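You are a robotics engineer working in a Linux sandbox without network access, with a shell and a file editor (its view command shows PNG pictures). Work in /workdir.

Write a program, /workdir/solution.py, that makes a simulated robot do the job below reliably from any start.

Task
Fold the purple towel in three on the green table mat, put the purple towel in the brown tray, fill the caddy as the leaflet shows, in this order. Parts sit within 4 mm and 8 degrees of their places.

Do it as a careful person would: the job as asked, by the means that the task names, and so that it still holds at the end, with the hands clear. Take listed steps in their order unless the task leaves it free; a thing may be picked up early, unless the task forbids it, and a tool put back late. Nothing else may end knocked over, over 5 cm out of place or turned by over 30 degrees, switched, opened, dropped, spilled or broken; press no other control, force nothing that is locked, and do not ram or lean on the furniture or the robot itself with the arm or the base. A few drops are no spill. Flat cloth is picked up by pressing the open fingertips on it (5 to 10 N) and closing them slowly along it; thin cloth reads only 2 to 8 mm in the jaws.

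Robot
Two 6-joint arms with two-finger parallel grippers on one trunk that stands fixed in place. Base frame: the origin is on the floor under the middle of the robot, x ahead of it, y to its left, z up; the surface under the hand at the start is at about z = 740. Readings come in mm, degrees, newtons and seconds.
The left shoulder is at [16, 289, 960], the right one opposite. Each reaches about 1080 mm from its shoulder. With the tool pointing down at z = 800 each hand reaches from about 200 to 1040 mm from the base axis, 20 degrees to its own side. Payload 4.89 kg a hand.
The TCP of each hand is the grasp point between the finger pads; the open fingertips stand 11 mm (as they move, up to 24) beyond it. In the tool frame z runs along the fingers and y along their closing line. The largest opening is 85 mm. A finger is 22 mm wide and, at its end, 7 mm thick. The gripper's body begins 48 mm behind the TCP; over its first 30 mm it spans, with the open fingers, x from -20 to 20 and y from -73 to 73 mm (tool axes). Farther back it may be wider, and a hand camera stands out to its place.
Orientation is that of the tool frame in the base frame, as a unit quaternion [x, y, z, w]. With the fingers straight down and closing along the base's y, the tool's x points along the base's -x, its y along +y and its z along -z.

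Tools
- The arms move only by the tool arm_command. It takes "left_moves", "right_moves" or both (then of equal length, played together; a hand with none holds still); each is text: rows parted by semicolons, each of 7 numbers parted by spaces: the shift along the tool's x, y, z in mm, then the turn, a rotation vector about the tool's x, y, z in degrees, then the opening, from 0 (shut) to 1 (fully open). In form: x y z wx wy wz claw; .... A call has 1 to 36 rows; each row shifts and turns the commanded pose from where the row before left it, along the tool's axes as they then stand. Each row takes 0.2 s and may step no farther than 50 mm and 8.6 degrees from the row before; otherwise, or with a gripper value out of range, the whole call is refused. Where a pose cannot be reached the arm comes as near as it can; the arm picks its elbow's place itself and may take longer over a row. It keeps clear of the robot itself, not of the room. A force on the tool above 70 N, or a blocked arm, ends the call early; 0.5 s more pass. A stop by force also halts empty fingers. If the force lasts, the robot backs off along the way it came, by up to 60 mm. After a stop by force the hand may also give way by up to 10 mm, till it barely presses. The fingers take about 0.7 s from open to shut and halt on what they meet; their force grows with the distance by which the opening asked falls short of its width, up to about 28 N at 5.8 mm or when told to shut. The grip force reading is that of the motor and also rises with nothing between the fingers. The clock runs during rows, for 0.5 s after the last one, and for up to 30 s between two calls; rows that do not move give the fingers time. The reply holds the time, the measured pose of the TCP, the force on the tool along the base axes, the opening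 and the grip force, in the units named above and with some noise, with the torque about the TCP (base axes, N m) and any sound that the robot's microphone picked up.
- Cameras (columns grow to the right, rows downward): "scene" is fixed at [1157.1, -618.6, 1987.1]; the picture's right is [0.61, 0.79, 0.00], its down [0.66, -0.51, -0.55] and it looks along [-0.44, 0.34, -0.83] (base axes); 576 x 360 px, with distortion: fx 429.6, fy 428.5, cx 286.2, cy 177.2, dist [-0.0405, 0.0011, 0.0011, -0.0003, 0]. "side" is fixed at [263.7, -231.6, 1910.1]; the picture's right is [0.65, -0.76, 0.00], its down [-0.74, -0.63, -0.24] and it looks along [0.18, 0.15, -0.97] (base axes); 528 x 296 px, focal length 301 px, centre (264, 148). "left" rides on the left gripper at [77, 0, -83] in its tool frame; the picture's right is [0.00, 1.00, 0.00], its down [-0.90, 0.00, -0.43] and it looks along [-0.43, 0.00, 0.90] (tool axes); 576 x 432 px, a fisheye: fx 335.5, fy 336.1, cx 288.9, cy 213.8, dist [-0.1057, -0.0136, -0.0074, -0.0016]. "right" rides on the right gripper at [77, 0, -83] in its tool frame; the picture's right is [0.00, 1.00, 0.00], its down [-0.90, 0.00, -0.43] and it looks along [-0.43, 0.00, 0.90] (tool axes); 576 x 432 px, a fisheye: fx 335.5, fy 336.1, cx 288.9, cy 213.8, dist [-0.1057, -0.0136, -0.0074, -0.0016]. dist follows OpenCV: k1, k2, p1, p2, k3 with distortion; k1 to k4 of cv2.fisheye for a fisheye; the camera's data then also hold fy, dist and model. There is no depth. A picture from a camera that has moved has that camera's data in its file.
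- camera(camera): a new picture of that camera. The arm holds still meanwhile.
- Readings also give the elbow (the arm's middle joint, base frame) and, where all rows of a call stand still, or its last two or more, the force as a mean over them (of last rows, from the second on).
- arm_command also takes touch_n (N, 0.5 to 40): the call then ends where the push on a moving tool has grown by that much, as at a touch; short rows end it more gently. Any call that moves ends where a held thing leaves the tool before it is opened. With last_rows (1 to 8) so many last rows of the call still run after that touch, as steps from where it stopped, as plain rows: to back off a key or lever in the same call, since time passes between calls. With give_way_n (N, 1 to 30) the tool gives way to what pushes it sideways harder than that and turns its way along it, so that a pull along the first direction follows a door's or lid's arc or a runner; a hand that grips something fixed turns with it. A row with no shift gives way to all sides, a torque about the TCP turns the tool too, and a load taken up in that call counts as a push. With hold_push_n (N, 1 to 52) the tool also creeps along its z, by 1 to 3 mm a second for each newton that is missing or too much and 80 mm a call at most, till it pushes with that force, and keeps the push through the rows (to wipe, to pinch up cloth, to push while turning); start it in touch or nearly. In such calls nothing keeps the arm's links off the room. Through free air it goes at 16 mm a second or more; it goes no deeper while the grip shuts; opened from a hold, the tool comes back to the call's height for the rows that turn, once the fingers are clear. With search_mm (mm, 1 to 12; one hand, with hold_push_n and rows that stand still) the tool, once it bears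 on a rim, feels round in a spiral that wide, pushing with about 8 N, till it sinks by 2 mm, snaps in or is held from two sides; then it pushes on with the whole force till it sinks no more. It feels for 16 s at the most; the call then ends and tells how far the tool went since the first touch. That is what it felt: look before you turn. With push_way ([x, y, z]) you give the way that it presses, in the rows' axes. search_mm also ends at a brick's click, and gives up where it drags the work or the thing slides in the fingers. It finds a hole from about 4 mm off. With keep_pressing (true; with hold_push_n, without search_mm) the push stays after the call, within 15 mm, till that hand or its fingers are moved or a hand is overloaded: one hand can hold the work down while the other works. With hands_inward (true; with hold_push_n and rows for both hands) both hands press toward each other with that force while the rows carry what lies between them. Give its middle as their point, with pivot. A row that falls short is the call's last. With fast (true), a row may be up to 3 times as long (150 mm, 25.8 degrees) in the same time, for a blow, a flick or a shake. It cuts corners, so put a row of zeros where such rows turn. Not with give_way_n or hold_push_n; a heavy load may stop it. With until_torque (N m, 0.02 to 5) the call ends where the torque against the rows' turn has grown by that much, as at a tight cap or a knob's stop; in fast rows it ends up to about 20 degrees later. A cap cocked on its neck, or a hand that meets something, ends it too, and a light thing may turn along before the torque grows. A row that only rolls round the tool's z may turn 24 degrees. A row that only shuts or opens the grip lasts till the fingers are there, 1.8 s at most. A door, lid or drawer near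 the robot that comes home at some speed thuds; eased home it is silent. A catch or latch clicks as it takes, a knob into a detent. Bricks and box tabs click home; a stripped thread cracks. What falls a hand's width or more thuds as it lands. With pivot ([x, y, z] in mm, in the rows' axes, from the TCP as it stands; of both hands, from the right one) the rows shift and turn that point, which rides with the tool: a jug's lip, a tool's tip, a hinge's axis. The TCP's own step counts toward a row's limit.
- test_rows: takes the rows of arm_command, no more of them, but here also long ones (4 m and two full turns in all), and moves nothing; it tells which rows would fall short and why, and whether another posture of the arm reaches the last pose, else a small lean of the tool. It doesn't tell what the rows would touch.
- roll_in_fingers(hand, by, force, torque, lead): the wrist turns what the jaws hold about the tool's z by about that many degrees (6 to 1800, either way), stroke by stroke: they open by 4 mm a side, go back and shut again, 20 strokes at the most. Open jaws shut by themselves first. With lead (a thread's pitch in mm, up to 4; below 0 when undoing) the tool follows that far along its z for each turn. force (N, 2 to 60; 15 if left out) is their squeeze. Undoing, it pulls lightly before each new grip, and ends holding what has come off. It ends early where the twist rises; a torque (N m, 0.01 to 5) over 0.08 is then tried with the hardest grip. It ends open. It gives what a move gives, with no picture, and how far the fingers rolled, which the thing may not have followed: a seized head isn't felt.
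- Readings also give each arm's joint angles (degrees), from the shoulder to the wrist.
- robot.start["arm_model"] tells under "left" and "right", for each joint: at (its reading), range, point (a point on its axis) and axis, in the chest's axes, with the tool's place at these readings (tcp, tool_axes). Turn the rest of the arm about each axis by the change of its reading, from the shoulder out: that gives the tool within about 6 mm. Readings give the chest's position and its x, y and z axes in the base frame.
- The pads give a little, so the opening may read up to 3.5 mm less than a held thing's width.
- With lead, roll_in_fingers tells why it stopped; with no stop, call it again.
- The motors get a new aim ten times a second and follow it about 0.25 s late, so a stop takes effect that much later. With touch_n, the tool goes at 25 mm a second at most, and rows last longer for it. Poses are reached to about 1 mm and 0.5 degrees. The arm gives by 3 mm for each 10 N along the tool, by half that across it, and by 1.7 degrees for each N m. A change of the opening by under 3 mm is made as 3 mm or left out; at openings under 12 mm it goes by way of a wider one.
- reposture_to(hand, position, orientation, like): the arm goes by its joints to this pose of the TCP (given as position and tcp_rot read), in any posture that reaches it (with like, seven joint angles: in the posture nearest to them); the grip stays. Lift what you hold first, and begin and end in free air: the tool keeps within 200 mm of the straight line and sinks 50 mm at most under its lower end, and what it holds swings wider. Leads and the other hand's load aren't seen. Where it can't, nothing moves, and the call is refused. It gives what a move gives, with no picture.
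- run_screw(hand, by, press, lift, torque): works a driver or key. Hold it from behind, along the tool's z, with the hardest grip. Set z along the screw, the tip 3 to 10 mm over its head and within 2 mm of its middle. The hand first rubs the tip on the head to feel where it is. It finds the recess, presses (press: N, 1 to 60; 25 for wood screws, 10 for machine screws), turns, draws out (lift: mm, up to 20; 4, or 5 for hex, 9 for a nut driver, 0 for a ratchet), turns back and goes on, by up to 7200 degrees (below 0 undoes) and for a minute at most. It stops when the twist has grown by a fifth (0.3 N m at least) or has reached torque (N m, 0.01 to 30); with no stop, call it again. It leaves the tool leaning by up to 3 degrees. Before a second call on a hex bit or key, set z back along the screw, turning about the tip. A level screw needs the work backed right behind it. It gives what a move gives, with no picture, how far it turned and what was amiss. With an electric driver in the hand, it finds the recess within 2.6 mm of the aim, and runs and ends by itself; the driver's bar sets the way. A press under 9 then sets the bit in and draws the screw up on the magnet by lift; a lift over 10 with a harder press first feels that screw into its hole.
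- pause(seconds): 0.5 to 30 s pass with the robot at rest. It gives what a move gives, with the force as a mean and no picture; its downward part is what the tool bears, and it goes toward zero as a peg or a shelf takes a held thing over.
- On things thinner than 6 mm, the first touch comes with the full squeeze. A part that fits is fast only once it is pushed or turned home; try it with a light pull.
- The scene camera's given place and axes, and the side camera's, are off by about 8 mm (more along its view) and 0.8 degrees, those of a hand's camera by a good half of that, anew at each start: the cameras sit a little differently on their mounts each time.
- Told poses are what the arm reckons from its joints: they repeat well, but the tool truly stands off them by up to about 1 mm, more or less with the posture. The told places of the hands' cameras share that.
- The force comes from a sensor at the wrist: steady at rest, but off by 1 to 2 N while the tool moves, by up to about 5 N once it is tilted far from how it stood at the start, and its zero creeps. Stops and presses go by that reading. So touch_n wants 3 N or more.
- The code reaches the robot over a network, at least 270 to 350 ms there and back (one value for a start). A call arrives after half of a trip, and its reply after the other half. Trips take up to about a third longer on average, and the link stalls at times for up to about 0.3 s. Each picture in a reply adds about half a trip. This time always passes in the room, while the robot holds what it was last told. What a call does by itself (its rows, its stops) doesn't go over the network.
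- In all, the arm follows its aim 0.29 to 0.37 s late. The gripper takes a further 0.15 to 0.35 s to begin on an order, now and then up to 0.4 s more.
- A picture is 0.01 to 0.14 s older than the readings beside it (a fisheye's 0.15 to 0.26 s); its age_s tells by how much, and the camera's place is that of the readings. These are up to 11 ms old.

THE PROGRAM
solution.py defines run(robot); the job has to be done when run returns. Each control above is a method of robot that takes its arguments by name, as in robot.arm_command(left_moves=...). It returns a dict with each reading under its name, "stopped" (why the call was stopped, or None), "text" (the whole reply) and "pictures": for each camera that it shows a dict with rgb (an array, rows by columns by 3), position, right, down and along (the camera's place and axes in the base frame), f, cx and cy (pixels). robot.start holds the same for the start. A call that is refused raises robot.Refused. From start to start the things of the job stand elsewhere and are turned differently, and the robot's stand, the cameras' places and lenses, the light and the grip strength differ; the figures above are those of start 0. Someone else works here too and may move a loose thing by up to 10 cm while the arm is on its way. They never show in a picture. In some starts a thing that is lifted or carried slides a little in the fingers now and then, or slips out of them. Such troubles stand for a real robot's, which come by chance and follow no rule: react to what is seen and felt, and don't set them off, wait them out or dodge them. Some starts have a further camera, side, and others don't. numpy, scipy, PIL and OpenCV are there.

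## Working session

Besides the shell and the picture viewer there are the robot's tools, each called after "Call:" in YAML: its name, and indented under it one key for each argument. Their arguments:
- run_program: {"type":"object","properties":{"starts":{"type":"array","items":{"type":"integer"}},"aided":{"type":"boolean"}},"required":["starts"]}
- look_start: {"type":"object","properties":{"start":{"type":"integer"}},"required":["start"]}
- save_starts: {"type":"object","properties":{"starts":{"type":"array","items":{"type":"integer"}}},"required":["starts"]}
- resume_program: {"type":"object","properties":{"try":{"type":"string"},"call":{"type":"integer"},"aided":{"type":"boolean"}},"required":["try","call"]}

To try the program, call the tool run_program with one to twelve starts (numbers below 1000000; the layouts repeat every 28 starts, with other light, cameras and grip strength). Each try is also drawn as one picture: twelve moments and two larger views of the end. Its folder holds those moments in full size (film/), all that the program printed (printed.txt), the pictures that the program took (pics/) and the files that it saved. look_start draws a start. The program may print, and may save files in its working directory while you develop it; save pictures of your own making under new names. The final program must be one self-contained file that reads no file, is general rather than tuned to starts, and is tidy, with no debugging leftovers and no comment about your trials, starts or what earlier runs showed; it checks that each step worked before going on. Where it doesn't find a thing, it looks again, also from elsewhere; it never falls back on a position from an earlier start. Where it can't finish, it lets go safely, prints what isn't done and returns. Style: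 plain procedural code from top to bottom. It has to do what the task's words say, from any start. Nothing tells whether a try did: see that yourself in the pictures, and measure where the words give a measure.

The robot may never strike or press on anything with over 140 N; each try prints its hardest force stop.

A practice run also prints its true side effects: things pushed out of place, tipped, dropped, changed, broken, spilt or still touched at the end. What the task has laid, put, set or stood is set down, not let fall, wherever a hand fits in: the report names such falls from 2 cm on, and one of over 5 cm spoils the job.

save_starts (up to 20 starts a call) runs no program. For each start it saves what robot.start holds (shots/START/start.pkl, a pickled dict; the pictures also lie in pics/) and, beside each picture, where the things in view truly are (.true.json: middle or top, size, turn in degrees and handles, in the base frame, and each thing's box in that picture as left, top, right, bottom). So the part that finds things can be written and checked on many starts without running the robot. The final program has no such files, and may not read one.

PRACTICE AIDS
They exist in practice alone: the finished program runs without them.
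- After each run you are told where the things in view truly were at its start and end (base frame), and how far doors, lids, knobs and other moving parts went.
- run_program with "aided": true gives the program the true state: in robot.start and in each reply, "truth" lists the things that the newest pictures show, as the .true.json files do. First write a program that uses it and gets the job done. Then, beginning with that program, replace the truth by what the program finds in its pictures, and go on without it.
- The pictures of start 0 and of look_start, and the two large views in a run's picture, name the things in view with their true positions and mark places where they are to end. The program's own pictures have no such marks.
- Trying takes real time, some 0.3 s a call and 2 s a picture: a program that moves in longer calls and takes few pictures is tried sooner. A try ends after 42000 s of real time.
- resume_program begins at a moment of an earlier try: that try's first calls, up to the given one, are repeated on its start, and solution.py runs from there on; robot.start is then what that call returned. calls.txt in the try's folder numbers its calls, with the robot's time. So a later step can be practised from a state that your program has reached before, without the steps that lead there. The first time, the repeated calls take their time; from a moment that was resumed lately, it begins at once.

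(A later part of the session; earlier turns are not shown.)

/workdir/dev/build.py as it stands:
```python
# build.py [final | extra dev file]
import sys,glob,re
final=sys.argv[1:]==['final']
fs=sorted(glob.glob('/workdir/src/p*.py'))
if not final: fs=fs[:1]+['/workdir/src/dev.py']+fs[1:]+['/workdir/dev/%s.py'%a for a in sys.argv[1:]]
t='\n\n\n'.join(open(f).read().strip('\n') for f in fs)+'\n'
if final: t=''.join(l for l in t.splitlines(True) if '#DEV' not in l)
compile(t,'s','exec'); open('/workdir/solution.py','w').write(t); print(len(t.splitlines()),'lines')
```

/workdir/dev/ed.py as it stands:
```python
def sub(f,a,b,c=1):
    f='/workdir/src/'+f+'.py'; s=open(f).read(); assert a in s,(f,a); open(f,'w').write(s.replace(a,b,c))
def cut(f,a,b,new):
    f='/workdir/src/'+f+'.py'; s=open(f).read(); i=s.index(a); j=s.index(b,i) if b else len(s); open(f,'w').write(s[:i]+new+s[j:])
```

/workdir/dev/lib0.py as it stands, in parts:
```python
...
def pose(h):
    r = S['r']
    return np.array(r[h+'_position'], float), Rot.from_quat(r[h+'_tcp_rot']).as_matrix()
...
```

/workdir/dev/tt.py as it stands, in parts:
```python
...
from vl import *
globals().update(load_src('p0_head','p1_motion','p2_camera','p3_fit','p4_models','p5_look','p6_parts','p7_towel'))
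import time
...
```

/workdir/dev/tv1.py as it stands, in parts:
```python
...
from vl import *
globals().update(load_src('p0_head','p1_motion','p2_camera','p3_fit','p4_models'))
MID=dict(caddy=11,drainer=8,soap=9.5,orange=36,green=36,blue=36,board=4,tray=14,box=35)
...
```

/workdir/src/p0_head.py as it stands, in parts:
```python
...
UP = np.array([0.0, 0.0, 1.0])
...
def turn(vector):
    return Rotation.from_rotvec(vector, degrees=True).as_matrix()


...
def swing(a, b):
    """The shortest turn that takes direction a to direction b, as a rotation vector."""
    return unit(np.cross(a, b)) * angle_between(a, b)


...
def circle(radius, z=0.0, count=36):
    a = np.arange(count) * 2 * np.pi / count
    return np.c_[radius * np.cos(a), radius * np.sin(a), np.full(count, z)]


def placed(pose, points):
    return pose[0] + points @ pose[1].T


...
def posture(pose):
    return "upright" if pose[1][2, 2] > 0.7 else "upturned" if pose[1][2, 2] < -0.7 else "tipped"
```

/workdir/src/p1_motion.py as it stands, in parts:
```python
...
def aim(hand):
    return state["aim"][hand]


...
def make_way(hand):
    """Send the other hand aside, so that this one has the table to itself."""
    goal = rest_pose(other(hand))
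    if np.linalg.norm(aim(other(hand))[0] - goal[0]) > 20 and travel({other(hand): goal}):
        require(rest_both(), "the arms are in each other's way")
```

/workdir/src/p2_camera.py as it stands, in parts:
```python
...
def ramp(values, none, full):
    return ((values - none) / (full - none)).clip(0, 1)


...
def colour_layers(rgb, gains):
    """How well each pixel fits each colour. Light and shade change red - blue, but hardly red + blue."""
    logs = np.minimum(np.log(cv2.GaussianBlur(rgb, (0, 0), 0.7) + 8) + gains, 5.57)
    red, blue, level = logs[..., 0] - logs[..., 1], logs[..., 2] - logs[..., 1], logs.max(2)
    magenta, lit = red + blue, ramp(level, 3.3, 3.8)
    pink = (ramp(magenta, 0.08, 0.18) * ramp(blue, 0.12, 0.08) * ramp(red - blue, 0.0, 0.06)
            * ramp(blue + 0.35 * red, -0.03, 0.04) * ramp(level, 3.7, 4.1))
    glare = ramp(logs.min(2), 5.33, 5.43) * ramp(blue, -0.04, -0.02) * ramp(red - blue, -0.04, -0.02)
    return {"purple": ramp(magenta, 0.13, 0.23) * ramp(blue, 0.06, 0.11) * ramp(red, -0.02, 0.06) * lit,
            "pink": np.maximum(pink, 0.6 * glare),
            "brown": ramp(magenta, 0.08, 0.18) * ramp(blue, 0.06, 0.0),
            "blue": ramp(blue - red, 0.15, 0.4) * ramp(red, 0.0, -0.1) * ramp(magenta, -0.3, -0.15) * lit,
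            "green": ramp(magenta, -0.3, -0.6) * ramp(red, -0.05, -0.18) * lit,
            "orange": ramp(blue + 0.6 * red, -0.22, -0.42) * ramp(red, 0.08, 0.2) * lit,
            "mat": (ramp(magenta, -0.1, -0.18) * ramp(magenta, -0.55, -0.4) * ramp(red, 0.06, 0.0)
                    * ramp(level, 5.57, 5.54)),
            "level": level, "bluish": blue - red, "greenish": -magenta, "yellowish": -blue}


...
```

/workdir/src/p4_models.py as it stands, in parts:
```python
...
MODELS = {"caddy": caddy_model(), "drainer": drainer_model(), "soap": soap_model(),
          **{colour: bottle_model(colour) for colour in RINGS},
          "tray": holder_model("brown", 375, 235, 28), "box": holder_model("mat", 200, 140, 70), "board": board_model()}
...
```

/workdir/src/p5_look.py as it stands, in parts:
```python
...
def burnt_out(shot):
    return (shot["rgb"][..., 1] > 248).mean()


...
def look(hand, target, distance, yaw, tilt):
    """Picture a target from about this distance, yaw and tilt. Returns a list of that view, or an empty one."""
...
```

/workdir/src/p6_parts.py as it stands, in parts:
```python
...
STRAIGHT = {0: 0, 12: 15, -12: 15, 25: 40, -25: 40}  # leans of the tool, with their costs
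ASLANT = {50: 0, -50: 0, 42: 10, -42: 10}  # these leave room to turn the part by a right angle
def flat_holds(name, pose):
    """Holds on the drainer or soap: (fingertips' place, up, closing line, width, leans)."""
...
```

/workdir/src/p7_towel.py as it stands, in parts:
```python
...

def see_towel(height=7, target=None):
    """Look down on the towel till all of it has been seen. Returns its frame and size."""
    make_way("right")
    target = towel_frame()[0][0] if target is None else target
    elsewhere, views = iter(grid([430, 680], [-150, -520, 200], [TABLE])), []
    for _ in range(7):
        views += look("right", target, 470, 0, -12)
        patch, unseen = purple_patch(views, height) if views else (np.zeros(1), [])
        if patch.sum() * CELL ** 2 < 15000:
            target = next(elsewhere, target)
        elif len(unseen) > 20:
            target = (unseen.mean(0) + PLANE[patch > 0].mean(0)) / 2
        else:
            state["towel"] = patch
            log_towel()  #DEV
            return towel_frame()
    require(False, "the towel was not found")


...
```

```bash
cd /workdir && cat src/p6_parts.py src/p8_run.py
```

```text
# ---------------------------------------------------------------- room round the gripper

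def bodies(*left_out):
    return np.vstack([placed(pose, MODELS[name]["body"]) for name, pose in state["things"].items()
                      if name not in left_out])


def hand_gap(pose, opening, points):
    """The least distance from the gripper to any of these points."""
    boxes = gripper_boxes(opening)
    near = placed(inverse(pose), points[np.linalg.norm(points - pose[0], axis=1) < 190])
    outside = np.maximum(boxes[:, :1] - near, near - boxes[:, 1:])
    return (np.linalg.norm(outside.clip(0), axis=2) + outside.max(2).clip(None, 0)).min(initial=99)


def gripper_points(pose, opening):
    return placed(pose, np.vstack([grid(*(np.linspace(low, high, int((high - low) / 10) + 2) for low, high in box.T))
                                   for box in gripper_boxes(opening)]))


def height_above_table(pose, opening):
    return pose[0][2] + (gripper_boxes(opening) * pose[1][2]).min(1).sum(1).min() - TABLE


def backed(pose, distance):
    return pose[0] - distance * pose[1][:, 2], pose[1]


def hover(pose):
    """The pose from which the hand comes straight in."""
    return backed(pose, max(70, (CLEAR - pose[0][2]) / -pose[1][2, 2]))


def cheapest(options, hands, left_out, passed=()):
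    """Of options (cost, tool pose, width, opening, ...) the best one with room for arm and gripper, and its hand."""
    everything, loose = bodies(*left_out), bodies(*left_out, "board", *passed)
    best, least = (None, None), np.inf
    for option in sorted(options, key=lambda option: option[0]):
        cost, pose, closed, opening = option[:4]
        if cost >= least:
            break
        for hand in hands:
            room = min(arm_room({hand: station, other(hand): rest_pose(other(hand))})
                       for station in (pose, hover(pose), (at_height(pose[0], CLEAR), pose[1])))
            if room < 0 or height_above_table(pose, closed) < 1 or hand_gap(pose, closed, everything) < 0.5:
                continue
            gap = min(hand_gap(backed(pose, distance), opening, loose) for distance in (0, 35, 70))
            total = cost + 60 * (hand != hands[0]) + 3 * max(0, 14 - gap) + 0.1 * max(0, 20 - room) ** 2
            if gap > 2 and total < least:
                best, least = (hand, option), total
    return best


# ---------------------------------------------------------------- picking up

STRAIGHT = {0: 0, 12: 15, -12: 15, 25: 40, -25: 40}  # leans of the tool, with their costs
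ASLANT = {50: 0, -50: 0, 42: 10, -42: 10}  # these leave room to turn the part by a right angle


def flat_holds(name, pose):
    """Holds on the drainer or soap: (fingertips' place, up, closing line, width, leans)."""
    lengthwise, across, up = pose[1].T * (-1 if posture(pose) == "upturned" else 1)
    upright = posture(pose) == "upright"
    tips = placed(pose, MODELS[name]["body"].mean(0)) + (1 if name == "drainer" and upright else -3.5) * up
    sides = [(across, 52)] if name == "drainer" else [(across, 36), (lengthwise, 56)]
    return [(tips, up, sign * y, closed, STRAIGHT if upright else ASLANT) for y, closed in sides for sign in (1, -1)]


def bottle_holds(pose):
    _, across, axis = pose[1].T
    if posture(pose) == "upright":
        return [(placed(pose, 30 * UP), axis, turn(yaw * axis) @ across, 26, STRAIGHT) for yaw in range(0, 360, 15)]
    y = unit(np.cross(UP, axis))
    up, leans = np.cross(axis, y), {50: 0, 42: 10, 25: 160, 0: 150, -25: 160}
    return [(placed(pose, 32 * UP) - depth * up, up, sign * y, 26,
             {sign * lean: cost + 5 * (8 - depth) for lean, cost in leans.items()})
            for sign in (1, -1) for depth in (8, 4)]


def grasps(name, pose=None):
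    """Ways to take a part as it lies, or in another pose: (cost, tool pose, width between the pads, opening)."""
    pose = pose or state["things"][name]
    holds, rolls = (bottle_holds(pose), (0,)) if name in RINGS else (flat_holds(name, pose), (0, 7, -7))
    options = []
    for tips, up, y, closed, leans in holds:
        for (lean, cost), roll in itertools.product(leans.items(), rolls):
            z = turn(lean * y) @ -up
            R = np.c_[np.cross(y, z), y, z] @ turn([roll, 0, 0])
            p = tips + 11 * abs(np.sin(np.radians(lean))) * up - tip_reach(closed) * R[:, 2]
            cost += 0.08 * abs(heading(-R[:, 0]) + 20) + 0.3 * closed + 6 * abs(roll)
            cost += 80 * sum(angle_between(y, tried) < 25 for place, tried in state["failed"][name]
                             if np.linalg.norm(place - pose[0]) < 10)
            options += [(cost + extra, (p, R), closed, closed + spare) for spare, extra in ((22, 0), (10, 15), (4, 90))]
    return options


def reach_in(name, hand, pose, opening):
    """Come along the fingers to a grasp, if the part still lies there. True if they got round it untouched."""
    part = state["things"][name]
    depth = tip_reach(opening) - placed(inverse(pose), placed(part, MODELS[name]["body"]))[:, 2].min()
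    if travel({hand: (*hover(pose), opening)}) or move({hand: [to(*backed(pose, depth + 22))]}, 16):
        return False
    settle([hand])
    seen, share = fit([picture(hand)], MODELS[name], part, np.eye(6, 2) * 2, (5, 2.5, 1.2))
    log("   last look", share, seen[0] - part[0])  #DEV
    if share < 0.3 or np.linalg.norm(seen[0] - part[0]) > 4:
        return False
    touched = move({hand: [to(*backed(pose, 8)), to(*pose, rows=4)]}, 5, touch_n=5)
    return not touched or (pose[0] - measured(hand)[0]) @ pose[1][:, 2] < 3


def withdraw(hand, opening):
    """Open the fingers that far and draw them straight out."""
    pose = aim(hand)[:2]
    move({hand: [to(opening=opening), to(rows=2), to(*backed(pose, 12), rows=3), to(*hover(pose))]}, 25)


def squared_grip(name, grip):
    """A part's pose in the tool frame once the pads have centred and squared it."""
    R, centre = grip[1], MODELS[name]["body"].mean(0)
    if name in RINGS:
        R = turn(swing(R[:, 2], unit(R[:, 2] * (1, 0, 1)))) @ R
    else:
        side = R[:, abs(R[1]).argmax()]
        R = turn(swing(side, np.array([0, np.sign(side[1]), 0]))) @ R
    return placed(grip, centre) * (1, 0, 1) - R @ centre, R


def close_views(name, hand="left", yaw=-30):
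    make_way(hand)
    return look(hand, middle(name), 200, yaw, -30) + look(hand, middle(name), 190, yaw, 8)


def found_again(name, views):
    """Bring a part's pose up to date, wherever it lies by now. True if that is about where it was expected."""
    expected = middle(name)
    if track(views, name):
        return np.linalg.norm(middle(name) - expected) < 25
    search(name, expected)
    return False


def pick(name):
    """Take a part. Returns the hand, the part's pose in its tool frame and its width there; or None."""
    hand, option = cheapest(grasps(name), HANDS, [name])
    log("PICK", name, hand, option and (option[0], option[1][1][:, 2], heading(-option[1][1][:, 0]), option[2:]))  #DEV
    if not hand or not found_again(name, close_views(name, hand, heading(np.cross(option[1][1][:, 1], UP)))):
        return None
    hand, option = cheapest(grasps(name), [hand], [name])
    if not hand:
        return None
    _, pose, closed, opening = option
    around = reach_in(name, hand, pose, opening)
    if around:
        move({hand: [to(opening=closed + 4, rows=2), to(opening=closed - 9, rows=4), to(rows=3)]})
    if not around or not closed - 5 < width(hand) < closed + 2:
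        log("GRASP FAILED", around, width(hand))  #DEV
        state["failed"][name].append((state["things"][name][0], pose[1][:, 1]))
        withdraw(hand, opening)
        return None
    state["held"][hand] = name
    return hand, squared_grip(name, compose(inverse(measured(hand)), state["things"][name])), closed


# ---------------------------------------------------------------- putting down

def homes(name):
    """The poses that the leaflet gives a part, with their costs."""
    caddy = state["things"]["caddy"]
    if name in RINGS:
        return [(0, compose(caddy, (RINGS[name] - SOCKET_DEPTH * UP, turn(yaw * UP)))) for yaw in range(0, 360, 15)]
    return [(0, compose(caddy, (RECESS + 16 * (name == "soap") * UP, turn(yaw * UP)))) for yaw in (0, 180)]


def in_the_way(points):
    return state["lanes"].query(points)[0].min() < 10


def free_spots(name, rest=LEVEL_POSE):
    """Poses with room to park a part, on the board or on the table beside it, with their costs; the best first."""
    board, body = state["things"]["board"], placed(rest, MODELS[name]["body"])
    neighbours, radius = cKDTree(bodies(name, "board")[:, :2]), np.linalg.norm(body[:, :2], axis=1).max()
    envelope = np.vstack([circle(radius + 4, z) for z in (0, body[:, 2].max())])
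    spots = []
    for spot in grid(range(-130, 131, 13), range(-156, 157, 13), [0]):
        inside = min(155 - abs(spot[0]), 90 - abs(spot[1]))
        p = placed(board, spot + 8 * UP * (inside > 0))
        room = neighbours.query(p[:2])[0] - radius
        flat = inside > 6 + 0.7 * radius or inside < -8 - radius
        if flat and room > 14 and not in_the_way(p + envelope):
            if min(arm_room({"left": (p + 45 * UP, down(yaw))}) for yaw in (-90, 0)) > 10:
                off_board = (inside < 0) * (12 if p[1] > board[0][1] else 60)
                spots.append((max(0, 45 - room) + 0.03 * np.linalg.norm(p - middle(name)) + off_board, p))
    return [(cost, compose((p, turn(yaw * UP)), rest)) for cost, p in sorted(spots, key=lambda spot: spot[0])[:40]
            for yaw in range(0, 360, 30)]


def handier_spots(name, hand):
    """Poses from which a held part can be righted with a new grip: a bottle lying another way, a flat part on end."""
    R, body = state["things"][name][1], MODELS[name]["body"]
    if name in RINGS:
        R = turn(-heading(R[:, 2]) * UP) @ R
        R = turn(swing(R[:, 2], np.eye(3)[0])) @ R
    else:
        R = turn([0, 90 * np.sign(aim(hand)[1][:, 2] @ R[:, 0]), 0])
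    spots = free_spots(name, (-at_height(R @ body.mean(0), (body @ R[2]).min()), R))
    handy = ((cost, pose) for cost, pose in spots
             if cheapest([option for option in grasps(name, pose) if option[0] < 100], ["left"], [name])[0])
    return list(itertools.islice(handy, 30))


def parking_place(name, hold):
    return (choose_place(name, *hold, free_spots(name)) or choose_place(name, *hold, handier_spots(name, hold[0]))
            or state["things"][name])


def choose_place(name, hand, grip, closed, targets, passed=()):
    """The best of these poses for a held part, and the opening to let it go with."""
    options = []
    for cost, target in targets:
        pose = compose(target, inverse(grip))
        lean = angle_between(pose[1][:, 2], -UP)
        cost += 0.2 * lean + 0.05 * np.linalg.norm(turn_vector(aim(hand)[1].T @ pose[1]))
        if lean < 53:
            options.append((cost, pose, closed, closed + 10, target))
    option = cheapest(options, [hand], [name], passed)[1]
    return option and option[4]


def carry(name, hand, grip, goal):
    """Bring a held part to a pose, no higher than it takes to pass over the others. True if it's still held."""
    goals, others, held = {hand: (*goal, aim(hand)[2])}, bodies(name), placed(grip, MODELS[name]["body"])
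    tree, squeezed = cKDTree(others), width(hand)
    for floor in np.arange(aim(hand)[0][2] + 25, CLEAR + 60, 10):
        routes = plan_travel(goals, floor)
        if routes and all(tree.query(placed(pose, held))[0].min() > 16 and hand_gap(pose, squeezed, others) > 10
                          and placed(pose, held)[:, 2].min() > TABLE + 22 for pose in routes[hand][1:]):
            break
    return not travel(goals, floor) and width(hand) > squeezed - 3


def without_parts(view):
    """A view with the parts blanked out."""
    hidden = np.any([silhouette(view, placed(pose, MODELS[name]["body"]))
                     for name, pose in state["things"].items() if name in PARTS], axis=0)
    return dict(view, rgb=np.where(hidden[..., None], np.float32(np.nan), view["rgb"]))


def caddy_stayed(views):
    """Whether the caddy still stands about where it stood; if so, its place is brought up to date."""
    found, share = fit([without_parts(view) for view in views], MODELS["caddy"], state["things"]["caddy"],
                       np.diag([2, 2, 0.01, 0.01, 0.01, 1]), (6, 4, 2, 1))
    log("   caddy again", share, found[0] - state["things"]["caddy"][0]); log_found("caddy", found)  #DEV
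    return share > 0.4 and note("caddy", found)


def seen_in_hand(view, name, tool, grip):
    """The pose of a held part, which may have slid down or turned between the pads."""
    (p, R), (x, y, z), pads = compose(tool, grip), tool[1].T, backed(tool, -12)[0]
    lever = np.radians(np.cross(y, p - pads))
    freedom = np.c_[np.r_[x, 0, 0, 0], np.r_[0.3 * y, 0, 0, 0], np.r_[2 * z, 0, 0, 0], np.r_[2 * lever, 2 * y]]
    guesses = [compose((pads - slid * UP, turn(angle * y)), (p - pads, R))
               for slid, angle in ((0, 0), (6, 0), (12, 0), (0, 15), (0, -15))]
    fits = [fit([view], MODELS[name], guess, freedom, (5, 3, 1.5, 0.8)) for guess in guesses]
    seen, share = max(fits, key=lambda result: result[1] + 0.15 * (result is fits[0]))
    log("   in hand", share, (seen[0] - p) @ tool[1], turn_vector(seen[1] @ R.T) @ tool[1]); log_found(name, (p, R), "felt"); log_found(name, seen, "seen")  #DEV
    return seen if share > 0.45 and np.linalg.norm(seen[0] - p) > 1.2 else (p, R)


def recheck(name, hand, grip, target, at_home):
    """Look at the part in the fingers and at the caddy under it. Returns grip and target, or None if amiss."""
    settle([hand])
    view, tool, caddy = picture(hand), measured(hand), state["things"]["caddy"]
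    note(name, seen_in_hand(view, name, tool, grip))
    if at_home and not caddy_stayed([view]):
        return None
    target = compose(state["things"]["caddy"], compose(inverse(caddy), target))
    return compose(inverse(tool), state["things"][name]), target


def set_down(name, hand, grip, closed, target, at_home):
    """Lower the held part till it bears on its place, feeling for the seat if it lands on a rim, and let go."""
    pose = compose(target, inverse(grip))
    normal = state["things"]["caddy"][1][:, 2] if at_home else UP
    rim = at_home * (SOCKET_DEPTH if name in RINGS else 4.5 * (name == "drainer"))
    move({hand: [to(pose[0] + (rim + 7) * normal, pose[1], rows=2), to(rows=2)]}, 14)
    touched = move({hand: [to(pose[0] - (3 if at_home else 9) * normal)]}, 2, touch_n=4)
    high = (measured(hand)[0] - pose[0]) @ normal
    log("   set down", bool(touched), high)  #DEV
    if touched and rim and high > 0.6 * rim:
        move({hand: [to(rows=3)]}, hold_push_n=6, search_mm=4, push_way=list(-normal @ pose[1]))
        log("   searched", (measured(hand)[0] - pose[0]))  #DEV
    state["things"][name] = compose(measured(hand), grip)
    move({hand: [to(measured(hand)[0] + 0.2 * normal)]})
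    withdraw(hand, closed + (3.5 if at_home and name == "drainer" else 10))
    state["held"][hand] = None


def shift_part(name, to_home):
    """One attempt to bring a part home or to a free spot. True if it was set down in the caddy.

    A part that is not upright is first righted on a free spot.
    """
    hold = pick(name)
    if not hold:
        return False
    hand, grip, closed = hold
    ready = to_home and posture(state["things"][name]) == "upright"
    target = ready and choose_place(name, *hold, homes(name), ("caddy", "drainer"))
    for at_home in (True, False)[not target:]:
        target = target if at_home else parking_place(name, hold)
        pose = compose(target, inverse(grip))
        log("PLACE", name, at_home, target[0], pose[1][:, 2], heading(-pose[1][:, 0]))  #DEV
        if not carry(name, hand, grip, (pose[0] + 28 * UP, pose[1])):
            break
        checked = recheck(name, hand, grip, target, at_home)
        if checked:
            set_down(name, hand, checked[0], closed, checked[1], at_home)
            return at_home
    log("CARRY FAILED")  #DEV
    state["things"][name] = compose(measured(hand), grip)
    let_go(hand)
    return False


def let_go(hand):
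    """Set down whatever the hand holds, open it and raise it."""
    if state["held"][hand] and width(hand) > aim(hand)[2] + 2:
        move({hand: [to(at_height(aim(hand)[0], TABLE + 20))]}, 4, touch_n=5)
    withdraw(hand, min(85, width(hand) + 16))
    state["held"][hand] = None


def can_take(name):
    return bool(cheapest(grasps(name), HANDS, [name])[0])


def first_to_move(name):
    """A part itself if it can be taken as it lies, or else the loose neighbour that is most in the hand's way."""
    if not can_take(name):
        found_again(name, close_views(name))
    if can_take(name):
        return name
    loose = [part for part in PARTS if part in state["things"] and part not in {name, *state["home"]}]
    option = cheapest(grasps(name), HANDS, [name, *loose])[1]
    part = None
    if option:
        lane = np.vstack([gripper_points(backed(option[1], distance), option[3]) for distance in (0, 70)])
        state["lanes"] = cKDTree(np.vstack([state["lanes"].data, lane]))
        loose.sort(key=lambda part: np.linalg.norm(lane - middle(part), axis=1).min())
        part = next(filter(can_take, loose), None)
    require(part, f"no hand gets round the {TITLES.get(name, name)}")
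    return part


def clear(lanes):
    """Park the parts that lie at these points, the tall ones first."""
    state["lanes"] = cKDTree(lanes)
    for _ in range(12):
        names = [name for name in reversed(PARTS) if name in state["things"]
                 and in_the_way(placed(state["things"][name], MODELS[name]["body"]))]
        log("CLEAR", names)  #DEV
        if not names:
            return
        shift_part(first_to_move(max(names, key=lambda name: middle(name)[2])), False)
    require(False, "the parts that are in the way could not be put aside")


# ---------------------------------------------------------------- filling the caddy

def is_home(views, name):
    """Whether these views show a part where the leaflet has it."""
    model, home = MODELS[name], homes(name)[0][1]
    above_rim = dict(model, pieces=model["pieces"][name in RINGS:])
    freedom = np.diag([3, 3, 3, 0.5, 0.5, 0.1] if name in RINGS else [3, 3, 3, 1.5, 1.5, 5])
    seen, share = fit(views, above_rim, home, freedom, (5, 3, 1.5))
    p, R = compose(inverse(home), seen)
    log("   home?", name, share, p, turn_vector(R)); log_found(name, seen, "seated")  #DEV
    sits = share > 0.5 and np.hypot(p[0], p[1]) < 3.2 and abs(p[2]) < 3.5 and np.linalg.norm(turn_vector(R)) < 5
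    return sits and note(name, seen)


def see_caddy():
    """Look at the caddy from two sides, wherever it stands by now. Returns the views."""
    views = caddy_views()
    if views and caddy_stayed(views):
        return views
    if not track(views, "caddy"):
        search("caddy", middle("caddy"))
    views = caddy_views()
    track(views, "caddy", 20)
    return views


def fill_caddy():
    """Put in one part after the other, and after each see which of them sit in their places."""
    see_caddy()
    clear(gripper_points(compose(state["things"]["caddy"], (RECESS + 30 * UP, down())), 62))
    for _ in range(18):
        name = next(name for name in PARTS if name not in state["home"])
        if name not in state["things"]:
            search(name, middle("board"))
        part = first_to_move(name)
        if shift_part(part, part == name):
            views = see_caddy()
            hidden = {"drainer"} if "soap" in {name, *state["home"]} else set()
            state["home"] = hidden | {part for part in {name, *state["home"]} - hidden
                                      if is_home(views, part) or is_home(close_views(part), part)}
            if len(state["home"]) == len(PARTS):
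                return
    require(False, f"the {TITLES.get(name, name)} does not sit in its place")
# ---------------------------------------------------------------- the job

def begin(robot):
    start = robot.start
    start = dev_start(robot)  #DEV
    chest, axes = np.array(start["chest position"]), np.array(start["chest axes"])
    state.clear()
    state.update(robot=robot, reply=start, things={}, home=set(), failed={name: [] for name in PARTS})
    state["base"] = {hand: chest + np.array(start["arm_model"][hand]["point"][0]) @ axes for hand in HANDS}
    state["aim"] = {hand: (*measured(hand), min(width(hand), 85.0)) for hand in HANDS}
    state["table end"] = -np.inf
    state["held"] = dict.fromkeys(HANDS)
    state["mount"] = {hand: np.zeros(6) for hand in HANDS}
    state["mount proof"] = dict.fromkeys(HANDS, 0.5)
    state["gains"] = {hand: white_balance(start["pictures"][hand]["rgb"]) for hand in HANDS}


def run(robot):
    begin(robot)
    steps = {"fold the towel": fold_towel, "put it in the tray": towel_to_tray, "fill the caddy": fill_caddy}
    try:
        for title in list(steps):
            steps[title]()
            del steps[title]
        print("Done: the towel lies folded in the tray and the caddy is filled.")
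    except (RuntimeError, robot.Refused) as trouble:
        print(f"Stopped because {trouble}. Not done: {', '.join(steps)}.")
        log("STOPPED", trouble)  #DEV
        for hand in HANDS:
            if state["held"][hand]:
                let_go(hand)
    rest_both()
    final_report()  #DEV
```

```bash
cd /workdir && cat src/dev.py dev/rp.py dev/x14.py dev/bv.py; ls runs/069_start500031 runs/069_start500031/pics runs/069_start500022/pics
```

```text
def log(*a):
    with np.printoptions(precision=1, suppress=True, linewidth=250):
        with open('log.txt', 'a') as f: print(*[round(float(v), 2) if isinstance(v, (float, np.floating)) else v for v in a], file=f)
def log_move(pieces, options, why):
    r = state['reply']
    extra = [l[:150] for l in r['text'].split('\n') if not l.startswith(('left_', 'right_', 'chest', 'time', 'left joints', 'right joints', 'stopped', 'stops so', 'hardest'))]
    log('   t=%.1f' % r['time_s'], *[x for h in pieces for x in (h[0], measured(h)[0], 'e', measured(h)[0] - aim(h)[0], 'F', np.array(r[h + '_wrist_force']), 'w', r[h + '_width'])], options or '', (why or '')[:90], extra or '')
def dev_start(robot):
    s = robot.start
    camera = robot.camera
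    def logged_camera(**k):
        reply = camera(**k)
        for t in reply.get('truth', []): TRUTH[t['name']] = t
        return reply
    robot.camera = logged_camera
    if 'left_position' not in s or 'arm_model' not in s:
        s = {**s, **robot.pause(seconds=0.5), 'pictures': s['pictures'], 'arm_model': {'left': {'point': [[60, 420, 0]]}, 'right': {'point': [[60, -420, 0]]}}}
    return s
TRUTH = {}
SHOTS = []
def log_view(reply, view=None, tag=''):
    import pickle
    for t in reply.get('truth', []): TRUTH[t['name']] = t
    SHOTS.append(1)
    pic = dict(next(iter(reply['pictures'].values())))
    pic['png'] = cv2.imencode('.png', pic.pop('rgb')[..., ::-1])[1]
    h = next(iter(reply['pictures']))
    pickle.dump(dict(pic=pic, cam=h, truth=dict(TRUTH), tag=tag, opening=width(h) if h in HANDS else 0, tool=measured(h) if h in HANDS else None, mount=state['mount'].get(h), things=dict(state['things'])), open('v%03d.pkl' % len(SHOTS), 'wb'))
    log('   view', len(SHOTS), h, tag)
NAMES = dict(caddy='white soap caddy', drainer='slatted drainer', soap='pink soap', orange='small orange bottle', green='small green bottle', blue='small blue bottle', board='caddy board', tray='brown tray', box='green linen box')
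MID = dict(caddy=11, drainer=8, soap=9.5, orange=36, green=36, blue=36, board=4, tray=14, box=35)
def log_found(name, pose, tag='found'):
    t = TRUTH.get(NAMES[name])
    if pose is None: return log('   NOT FOUND', name, t and t['centre'])
    c = placed(pose, MID[name] * UP); tilt = angle_between(pose[1][:, 2], UP)
    log('   ' + tag, name, c, 'tilt', tilt, 'yaw', heading(pose[1][:, 0]), *(['ERR', c - t['centre'], 'dtilt', tilt - t['tilt'], 'dyaw', 0 if name in RINGS else (heading(pose[1][:, 0]) - t['yaw'] + 45) % 90 - 45] if t else []))
def final_report():
    if NAMES['caddy'] in TRUTH:
        c = TRUTH[NAMES['caddy']]
        for n in PARTS:
            t = TRUTH[NAMES[n]]; log('FINAL', n, (np.array(t['centre']) - c['centre']) @ turn(c['yaw'] * UP), 'tilt', t['tilt'], c['tilt'], 'yaw', (t['yaw'] - c['yaw'] + 90) % 180 - 90)
def log_towel(seen=True):
    t = TRUTH.get('purple towel')
    if seen:
        f, size = towel_frame(); log('TOWEL seen', f[0][:2], 'yaw', heading(f[1][:, 0]), size, 'fill', len(cloth()) * 4 / size.prod())
    if t: log('TOWEL true', np.array(t['own_corners']).astype(int).tolist(), 'hull', np.array(t['corners'])[:, :2].astype(int).tolist(), t['top_z'], t['lies_open'])
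def swing_over(ways, step): return move(ways, step)
def truth_survey(centre):
    for t in state['robot'].start['truth']: TRUTH.setdefault(t['name'], t)
    for n, N in NAMES.items():
        if N in TRUTH and n != 'tray':
            t = TRUTH[N]; state['things'][n] = (np.array(t['centre']) - MID[n] * UP, turn((t['yaw'] + 90 * (n in ('board', 'box'))) * UP))
def dev_rng():
    return state.setdefault('rng', np.random.default_rng(int(state['robot'].start['pictures']['scene']['position'][0] * 1000) % 100000))
# load pictures of an unlogged run
import sys,json,glob,cv2,numpy as np,importlib.util,os,subprocess
def lib():
    fs=sorted(glob.glob('/workdir/src/p*.py')); t='\n'.join(open(f).read() for f in fs)
    t=''.join(l for l in t.splitlines(True) if '#DEV' not in l or 'state["last"]' in l)
    import types; S=types.ModuleType('S'); exec(compile(t,'S','exec'),S.__dict__)
    S.state.update(things={},home=set(),failed={n:[] for n in S.PARTS},mount={h:np.zeros(6) for h in S.HANDS},reply={},base={'left':np.array([60,420,960.]),'right':np.array([60,-420,960.])})
    S.state['mount proof']=dict.fromkeys(S.HANDS,0.5); S.state['table end']=-1e4
    return S
CAM=np.array([[0,-0.90,-0.43],[1,0,0],[0,-0.43,0.90]]); CAM/=np.linalg.norm(CAM,axis=0)
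def pic(path):
    d=json.load(open(path[:-4]+'.json')); d={k:(np.array(v,float) if isinstance(v,list) else v) for k,v in d.items()}
    d['rgb']=cv2.imread(path)[...,::-1].copy(); return d
def view(S,path,opening=85.2,cal=False):
    d=pic(path); hand=os.path.basename(path)[4:-4].lstrip('_')
    if hand not in S.HANDS: return S.make_view(d)
    R=np.c_[d['right'],d['down'],d['along']]@CAM.T; p=d['position']-R@[77,0,-83]
    S.state['reply'].update({hand+'_position':p,hand+'_tcp_rot':S.Rotation.from_matrix(R).as_quat(),hand+'_width':opening})
    S.state.setdefault('gains',{})[hand]=S.white_balance(pic(os.path.dirname(path)+'/000_%s.png'%hand)['rgb'])
    if cal and S.state['mount proof'][hand]<0.79: S.calibrate(hand,d)
    return S.make_view(d,hand)
def survey(S,run,centre):
    fs=sorted(glob.glob(run+'/pics/*_left.png'))[1:7]
    vs=[view(S,f,cal=True) for f in fs[:5]]+[view(S,fs[5])]; it=iter(vs)
    S.make_way=lambda h:None; S.look=lambda *a:[next(it)]; S.aim=lambda h:(np.zeros(3),S.down(),85)
    S.survey(np.array(centre,float)); return vs
# spoil the drainer (upturned) and the soap (on its side), then fill the caddy
def spoil(name, steps):
    global flat_holds
    keep = flat_holds
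    for k in range(steps):
        def holds(name, pose):
            L, A, Z = pose[1].T; c = placed(pose, MODELS[name]["body"].mean(0)); up = Z if k == 0 else -Z
            y, closed = (A, 52) if name == 'drainer' else (L, 56)
            return [(c - 3.5 * up, up, s * y, closed, ASLANT) for s in (1, -1)]
        flat_holds = holds
        for _ in range(4):
            flat_holds = holds
            part = first_to_move(name)
            if part != name:
                flat_holds = keep; shift_part(part, False); continue
            hold = pick(name)
            if hold: break
        flat_holds = keep
        hand, grip, closed = hold
        R0, body = state['things'][name][1], MODELS[name]['body']
        if name == 'soap': R = turn([-90 * np.sign(aim(hand)[1][:, 2] @ R0[:, 1]), 0, 0])
        elif k == 0: R = turn([0, 90 * np.sign(aim(hand)[1][:, 2] @ R0[:, 0]), 0])
        else: R = turn([180, 0, 0])
        target = choose_place(name, *hold, free_spots(name, (-at_height(R @ body.mean(0), (body @ R[2]).min()), R)))
        pose = compose(target, inverse(grip)); log('SPOIL', name, k, target[0])
        if carry(name, hand, grip, (pose[0] + 28 * UP, pose[1])): set_down(name, hand, grip, closed, target, False)
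        else: let_go(hand); break
    del state['things'][name]
def run(robot):
    global flat_holds
    keep = flat_holds
    begin(robot)
    for t in robot.start['truth']: TRUTH[t['name']] = t
    m = np.array(TRUTH['green table mat']['top']); state['table end'] = m[1] - 600
    survey(m + (-20, 335, 0))
    state['lanes'] = cKDTree(m + grid(range(-150, 151, 5), range(100, 225, 5), [5]))
    for name, steps in (('drainer', 2), ('soap', 1)):
        try: spoil(name, steps); search(name, middle('board'))
        except Exception as e:
            flat_holds = keep; print('spoil failed', name, repr(e))
            if state['held']['left']: let_go('left')
    log('SPOILT')
    global clear
    clear = lambda lanes: None
    try: fill_caddy()
    except RuntimeError as e: print(e)
    final_report()
# show failing cases of the last bench
import sys; sys.path.insert(0,'/workdir/dev')
from bench import *
from vl import tile
R=pickle.load(open('/tmp/bench.pkl','rb')); ims=[]
for r in R:
    if eval(sys.argv[1]):
        print(r)
        for k in r['ks'][:2]:
            v,d=getview('/workdir/runs/'+r['r']+'/v%03d.pkl'%k,r['s'],r['cond']); c=S.project(v,np.array(d['truth'][NAMES[r['n']]]['centre'])).astype(int)
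            for im in (v['rgb'],np.dstack([v[{'soap':'pink','drainer':'brown'}.get(r['n'],r['n'])]*255]*3)):
                ims.append(cv2.resize(np.pad(np.nan_to_num(im),((90,90),(90,90),(0,0)))[c[1]:c[1]+180,c[0]:c[0]+180],(150,150)))
tile(ims[:48],8,'/workdir/pics/a.jpg')
runs/069_start500022/pics:
000_left.json
000_left.png
000_right.json
000_right.png
000_scene.json
000_scene.png
000_side.json
000_side.png
004_right.json
004_right.png
005_right.json
005_right.png
006_right.json
006_right.png
007_right.json
007_right.png
008_right.json
008_right.png
009_right.json
009_right.png
012_right.json
012_right.png
013_right.json
013_right.png
014_right.json
014_right.png
015_right.json
015_right.png
016_right.json
016_right.png
017_right.json
017_right.png
022_left.json
022_left.png
024_left.json
024_left.png
027_left.json
027_left.png
029_left.json
029_left.png
032_left.json
032_left.png
035_left.json
035_left.png

runs/069_start500031:
calls.txt
film
film.png
log.txt
pics
printed.txt
solution.py
v001.pkl
v002.pkl
v003.pkl
v004.pkl
v005.pkl
v006.pkl
v007.pkl
v008.pkl
v009.pkl

runs/069_start500031/pics:
000_left.json
000_left.png
000_right.json
000_right.png
000_scene.json
000_scene.png
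000_side.json
000_side.png
004_right.json
004_right.png
005_right.json
005_right.png
006_right.json
006_right.png
007_right.json
007_right.png
008_right.json
008_right.png
009_right.json
009_right.png
012_right.json
012_right.png
013_right.json
013_right.png
014_right.json
014_right.png
015_right.json
015_right.png
016_right.json
016_right.png
017_right.json
017_right.png
021_left.json
021_left.png
024_left.json
024_left.png
026_left.json
026_left.png
029_left.json
029_left.png
031_left.json
031_left.png
035_left.json
035_left.png
037_left.json
037_left.png
```

```bash
cd /workdir && cat dev/mont.py; a=runs/069_start500031/pics; b=runs/069_start500022/pics; python3 dev/mont.py pics/a.jpg 4 0.7 $a/000_right.png $a/004_right.png $a/007_right.png $a/012_right.png $b/000_right.png $b/004_right.png $b/007_right.png $b/012_right.png $a/000_left.png $a/021_left.png $b/000_left.png $b/022_left.png; head -20 runs/069_start500031/log.txt | cut -c1-250; head -20 runs/069_start500022/log.txt | cut -c1-250
```

```text
import sys,cv2,numpy as np
out,cols,scale=sys.argv[1],int(sys.argv[2]),float(sys.argv[3])
ims=[]
for f in sys.argv[4:]:
    im=cv2.imread(f)
    im=cv2.resize(im,None,fx=scale,fy=scale,interpolation=cv2.INTER_AREA if scale<1 else cv2.INTER_CUBIC)
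    cv2.putText(im,f[-34:],(2,12),0,0.4,(0,255,255),1)
    ims.append(im)
h=max(i.shape[0] for i in ims);w=max(i.shape[1] for i in ims)
rows=(len(ims)+cols-1)//cols
M=np.zeros((rows*h,cols*w,3),np.uint8)
for k,i in enumerate(ims): M[k//cols*h:k//cols*h+i.shape[0],k%cols*w:k%cols*w+i.shape[1]]=i
cv2.imwrite(out,M)
   t=3.2 l [440.4 461.6 999.8] e [ 0.6 -0.4 -0.2] F [ 0.2  0.  -0.2] w 85.0   
   t=5.6 r [ 604.6 -149.5 1112.8] e [-0.1 -0.4  0. ] F [ 0.1 -0.7 -0.5] w 85.0   
calibrate right 0.74 [ -5.7   0.4 -10.8   0.    0.    0. ]
   view 1 right [0.47, 0.55, 0.46, 0.51, 0.52, 0.52]
TOWEL seen [ 618.  -275.9] yaw -1.19 [164.5 204. ] fill 0.63
TOWEL true [[399, -383, 744], [697, -386, 743], [705, 56, 745], [407, 59, 743]] hull [[407, 59], [399, -383], [697, -386], [705, 56]] 745.0 1.0
   t=11.4 r [ 666.4 -528.2 1122.7] e [-1.  -0.4 -0.1] F [-0.1 -0.2  0. ] w 85.0   
calibrate right 0.61 [ -5.7   0.4 -10.8   0.    0.    0. ]
   view 2 right [0.46, 0.48, 0.47, 0.49, 0.49, 0.47]
   detect tray [(0.86, 1.0), (0.86, 1.0), (0.89, 1.0), (0.89, 1.0)]
   found tray [ 544.  -577.7  754. ] tilt 0.02 yaw 174.3 ERR [-1.  -3.7 -0. ] dtilt 0.02 dyaw 0.3
   t=16.7 r [ 440.4 -462.3  999.8] e [ 0.2 -0.3 -0.2] F [-0.1  0.3 -0.1] w 85.0   
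   t=21.1 l [ 602.4  -93.5 1042.8] e [-0.1  0.2  0. ] F [-0.6  0.5  0.4] w 85.0   
calibrate left 0.68 [-2.2  0.9 10.4  0.   0.   0. ]
   view 3 left [0.0]
   t=25.3 l [ 649.9  -58.6 1032.3] e [ 0.6 -0.1  0.1] F [0.  1.8 0.4] w 85.0   
calibrate left 0.62 [-2.2  0.9 10.4  0.   0.   0. ]
   view 4 left [0.0]
   t=29.2 l [ 608.6  -44.7 1045.7] e [ 0.2  0.4 -0.2] F [ 1.  -0.1 -0.2] w 85.0   
calibrate left 0.62 [-2.2  0.9 10.4  0.   0.   0. ]
   t=3.9 l [440.5 461.6 999.8] e [ 0.6 -0.4 -0.2] F [0.1 0.2 0.2] w 85.3   
   t=6.6 r [ 496.9 -259.8 1112.1] e [-0.6  0.3 -0.7] F [ 0.2 -0.2 -0.7] w 85.3   
calibrate right 0.74 [ 1.3  6.  -9.7  0.   0.   0. ]
   view 1 right [0.3, 0.41, 0.38, 0.29, 0.5, 0.46]
TOWEL seen [ 484.2 -379.2] yaw -2.94 [225.8 207.5] fill 0.56
TOWEL true [[299, -483, 744], [597, -486, 743], [605, -44, 745], [307, -41, 743]] hull [[307, -41], [299, -483], [597, -486], [605, -44]] 745.0 1.0
   t=13.5 r [ 525.  -632.9 1122.2] e [-0.8 -0.3 -0.6] F [ 0.4  0.2 -0.5] w 85.3   
calibrate right 0.83 [ 0.5  5.8 -9.5  0.   0.   0. ]
   view 2 right [0.36, 0.28, 0.36, 0.38, 0.35, 0.37]
   detect tray [(0.82, 1.0), (0.82, 0.94), (0.81, 0.9), (0.81, 0.76)]
   found tray [ 451.1 -671.4  754. ] tilt 0.01 yaw 165.92 ERR [-7.9 -6.4 -0. ] dtilt 0.01 dyaw -0.08
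   t=19.6 r [ 439.4 -462.   999.6] e [-0.9 -0.  -0.4] F [ 0.  -0.5  0.3] w 85.3   
   t=24.6 l [ 474.3 -194.8 1042.4] e [-1.1  0.1 -0.4] F [-0.6  0.8  0.9] w 85.3   
calibrate left 0.8 [-1.4 -1.1 -6.   0.   0.   0. ]
   view 3 left [0.0]
   t=29.0 l [ 521.6 -159.9 1031.5] e [-0.6 -0.2 -0.7] F [-0.5  0.6  0.3] w 85.3   
   view 4 left [0.0]
   t=32.8 l [ 480.3 -146.1 1045.6] e [-1.   0.2 -0.3] F [-0.2  0.2 -0.2] w 85.3   
   view 5 left [0.0]
   detect caddy [(0.46, 1.0), (0.47, 0.96), (0.49, 0.95), (0.46, 0.95)]
```

View /workdir/pics/a.jpg

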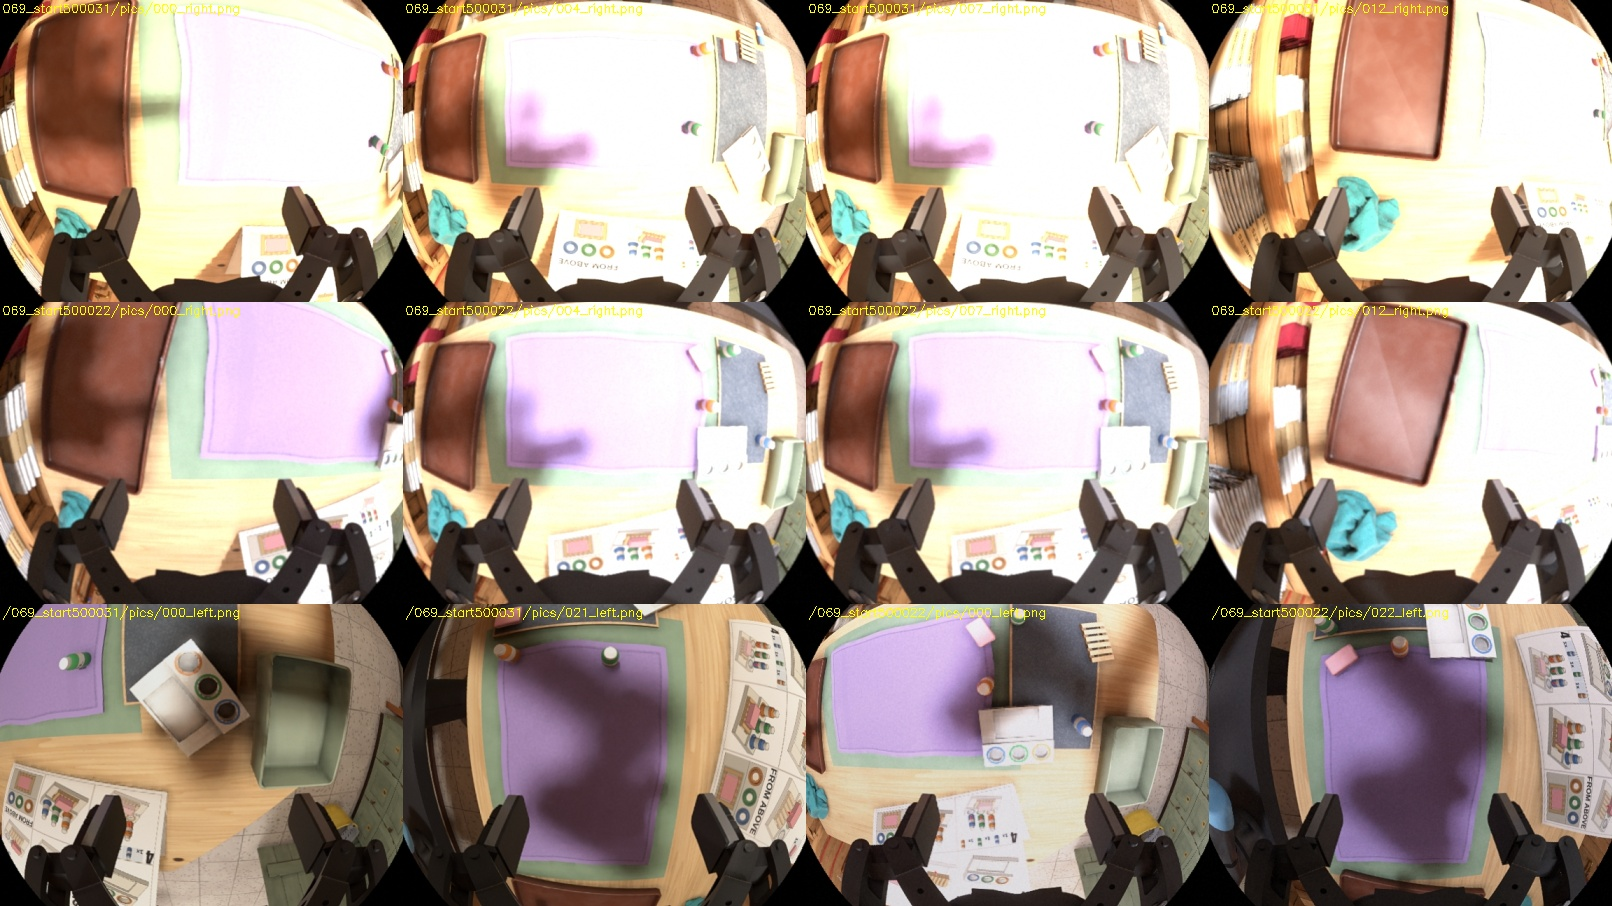

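```bash
cd /workdir && cat dev/ed.py && python3 - <<'E'
import glob,cv2,numpy as np,re
seen={}
for f in glob.glob('shots/*/pics/*_left.png')+glob.glob('runs/*/pics/000_left.png'):
    s=int(re.findall(r'(\d+)/pics',f)[0])
    if s in seen: continue
    try: seen[s]=[float((cv2.imread(f.replace('left',h))[...,1]>248).mean()) for h in ('left','right')]
    except Exception as e: pass
print(len(seen))
for k in (0,1): print(sorted([(round(v[k],2),s) for s,v in seen.items()])[::-1][:14])
E
```

```text
def sub(f,a,b,c=1):
    f='/workdir/src/'+f+'.py'; s=open(f).read(); assert a in s,(f,a); open(f,'w').write(s.replace(a,b,c))
def cut(f,a,b,new):
    f='/workdir/src/'+f+'.py'; s=open(f).read(); i=s.index(a); j=s.index(b,i) if b else len(s); open(f,'w').write(s[:i]+new+s[j:])
117
[(0.21, 1316), (0.16, 500056), (0.16, 26), (0.15, 500019), (0.15, 500004), (0.12, 500063), (0.11, 500036), (0.1, 12), (0.09, 500048), (0.09, 500040), (0.09, 500025), (0.08, 1212), (0.07, 500045), (0.07, 500042)]
[(0.47, 500031), (0.13, 500022), (0.07, 500028), (0.06, 500057), (0.06, 500056), (0.06, 500036), (0.06, 500029), (0.06, 500011), (0.06, 1409), (0.05, 500042), (0.04, 500060), (0.04, 500015), (0.04, 500004), (0.04, 500001)]
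```

```bash
cd /workdir && python3 - <<'E'
import sys; sys.path.insert(0,'dev')
from ed import *
sub('p2_camera','''    return {"purple": ramp(magenta, 0.13, 0.23) * ramp(blue, 0.06, 0.11) * ramp(red, -0.02, 0.06) * lit,
''','''    purple = ramp(magenta, 0.13, 0.23) * ramp(blue, 0.06, 0.11) * ramp(red, -0.02, 0.06) * lit
    return {"purple": np.maximum(purple, 0.48 * glare),
''')
sub('p7_towel','''def see_towel(height=7, target=None):
    """Look down on the towel till all of it has been seen. Returns its frame and size."""
    make_way("right")
''','''def towel_views(target):
    """The right camera's view down on the towel, and the left one's too if that is overexposed."""
    make_way("right")
    views = look("right", target, 470, 0, -12)
    if all(burnt_out(view) > 0.1 for view in views):
        make_way("left")
        views += look("left", target, 470, 0, -12)
        make_way("right")
    return views


def see_towel(height=7, target=None):
    """Look down on the towel till all of it has been seen. Returns its frame and size."""
''')
sub('p7_towel','views += look("right", target, 470, 0, -12)\n        patch','views += towel_views(target)\n        patch')
sub('p6_parts','''ASLANT = {50: 0, -50: 0, 42: 10, -42: 10}  # these leave room to turn the part by a right angle''',
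'''ASLANT = {50: 0, 42: 10, 90: 150, -90: 150}  # the first two leave room to turn a flat part by a right angle''')
cut('p6_parts','def flat_holds','def bottle_holds','''def flat_holds(name, pose):
    """Holds on the drainer or soap: (fingertips' place, up, closing line, width, leans)."""
    lengthwise, across, top = pose[1].T * (-1 if posture(pose) == "upturned" else 1)
    upright = posture(pose) == "upright"
    centre, rise = placed(pose, MODELS[name]["body"].mean(0)), 1 if name == "drainer" and upright else -3.5
    sides = [(across, 52)] if name == "drainer" else [(across, 36), (lengthwise, 56)]
    ups = (top, -top) if name == "soap" and posture(pose) == "tipped" else (top,)
    return [(centre + rise * up, up, sign * y, closed, STRAIGHT if upright else ASLANT)
            for up in ups for y, closed in sides for sign in (1, -1)]


''')
sub('p6_parts','''        R = turn(swing(side, np.array([0, np.sign(side[1]), 0]))) @ R
''','''        R = turn(swing(side, np.array([0, np.sign(side[1]), 0]))) @ R
    if name == "soap" and R[2, 2] > 0:
        R = R @ turn([180, 0, 0])
''')
sub('p6_parts','''    """A part's pose in the tool frame once the pads have centred and squared it."""''','''    """A part's pose in the tool frame once the pads have centred and squared it. The soap's nearer face is its top."""''')
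sub('p6_parts','''        R = turn([0, 90 * np.sign(aim(hand)[1][:, 2] @ R[:, 0]), 0])
''','''        R = turn(swing(max(circle(1, 0, 4), key=lambda side: aim(hand)[1][:, 2] @ R @ side), -UP))
''')
E
sed -n 1,200p dev/x14.py | grep -n "ASLANT"; python3 dev/build.py x14 && awk 'length>120 && !/#DEV/' src/p*.py
```

```text
9:            return [(c - 3.5 * up, up, s * y, closed, ASLANT) for s in (1, -1)]
1749 lines
```

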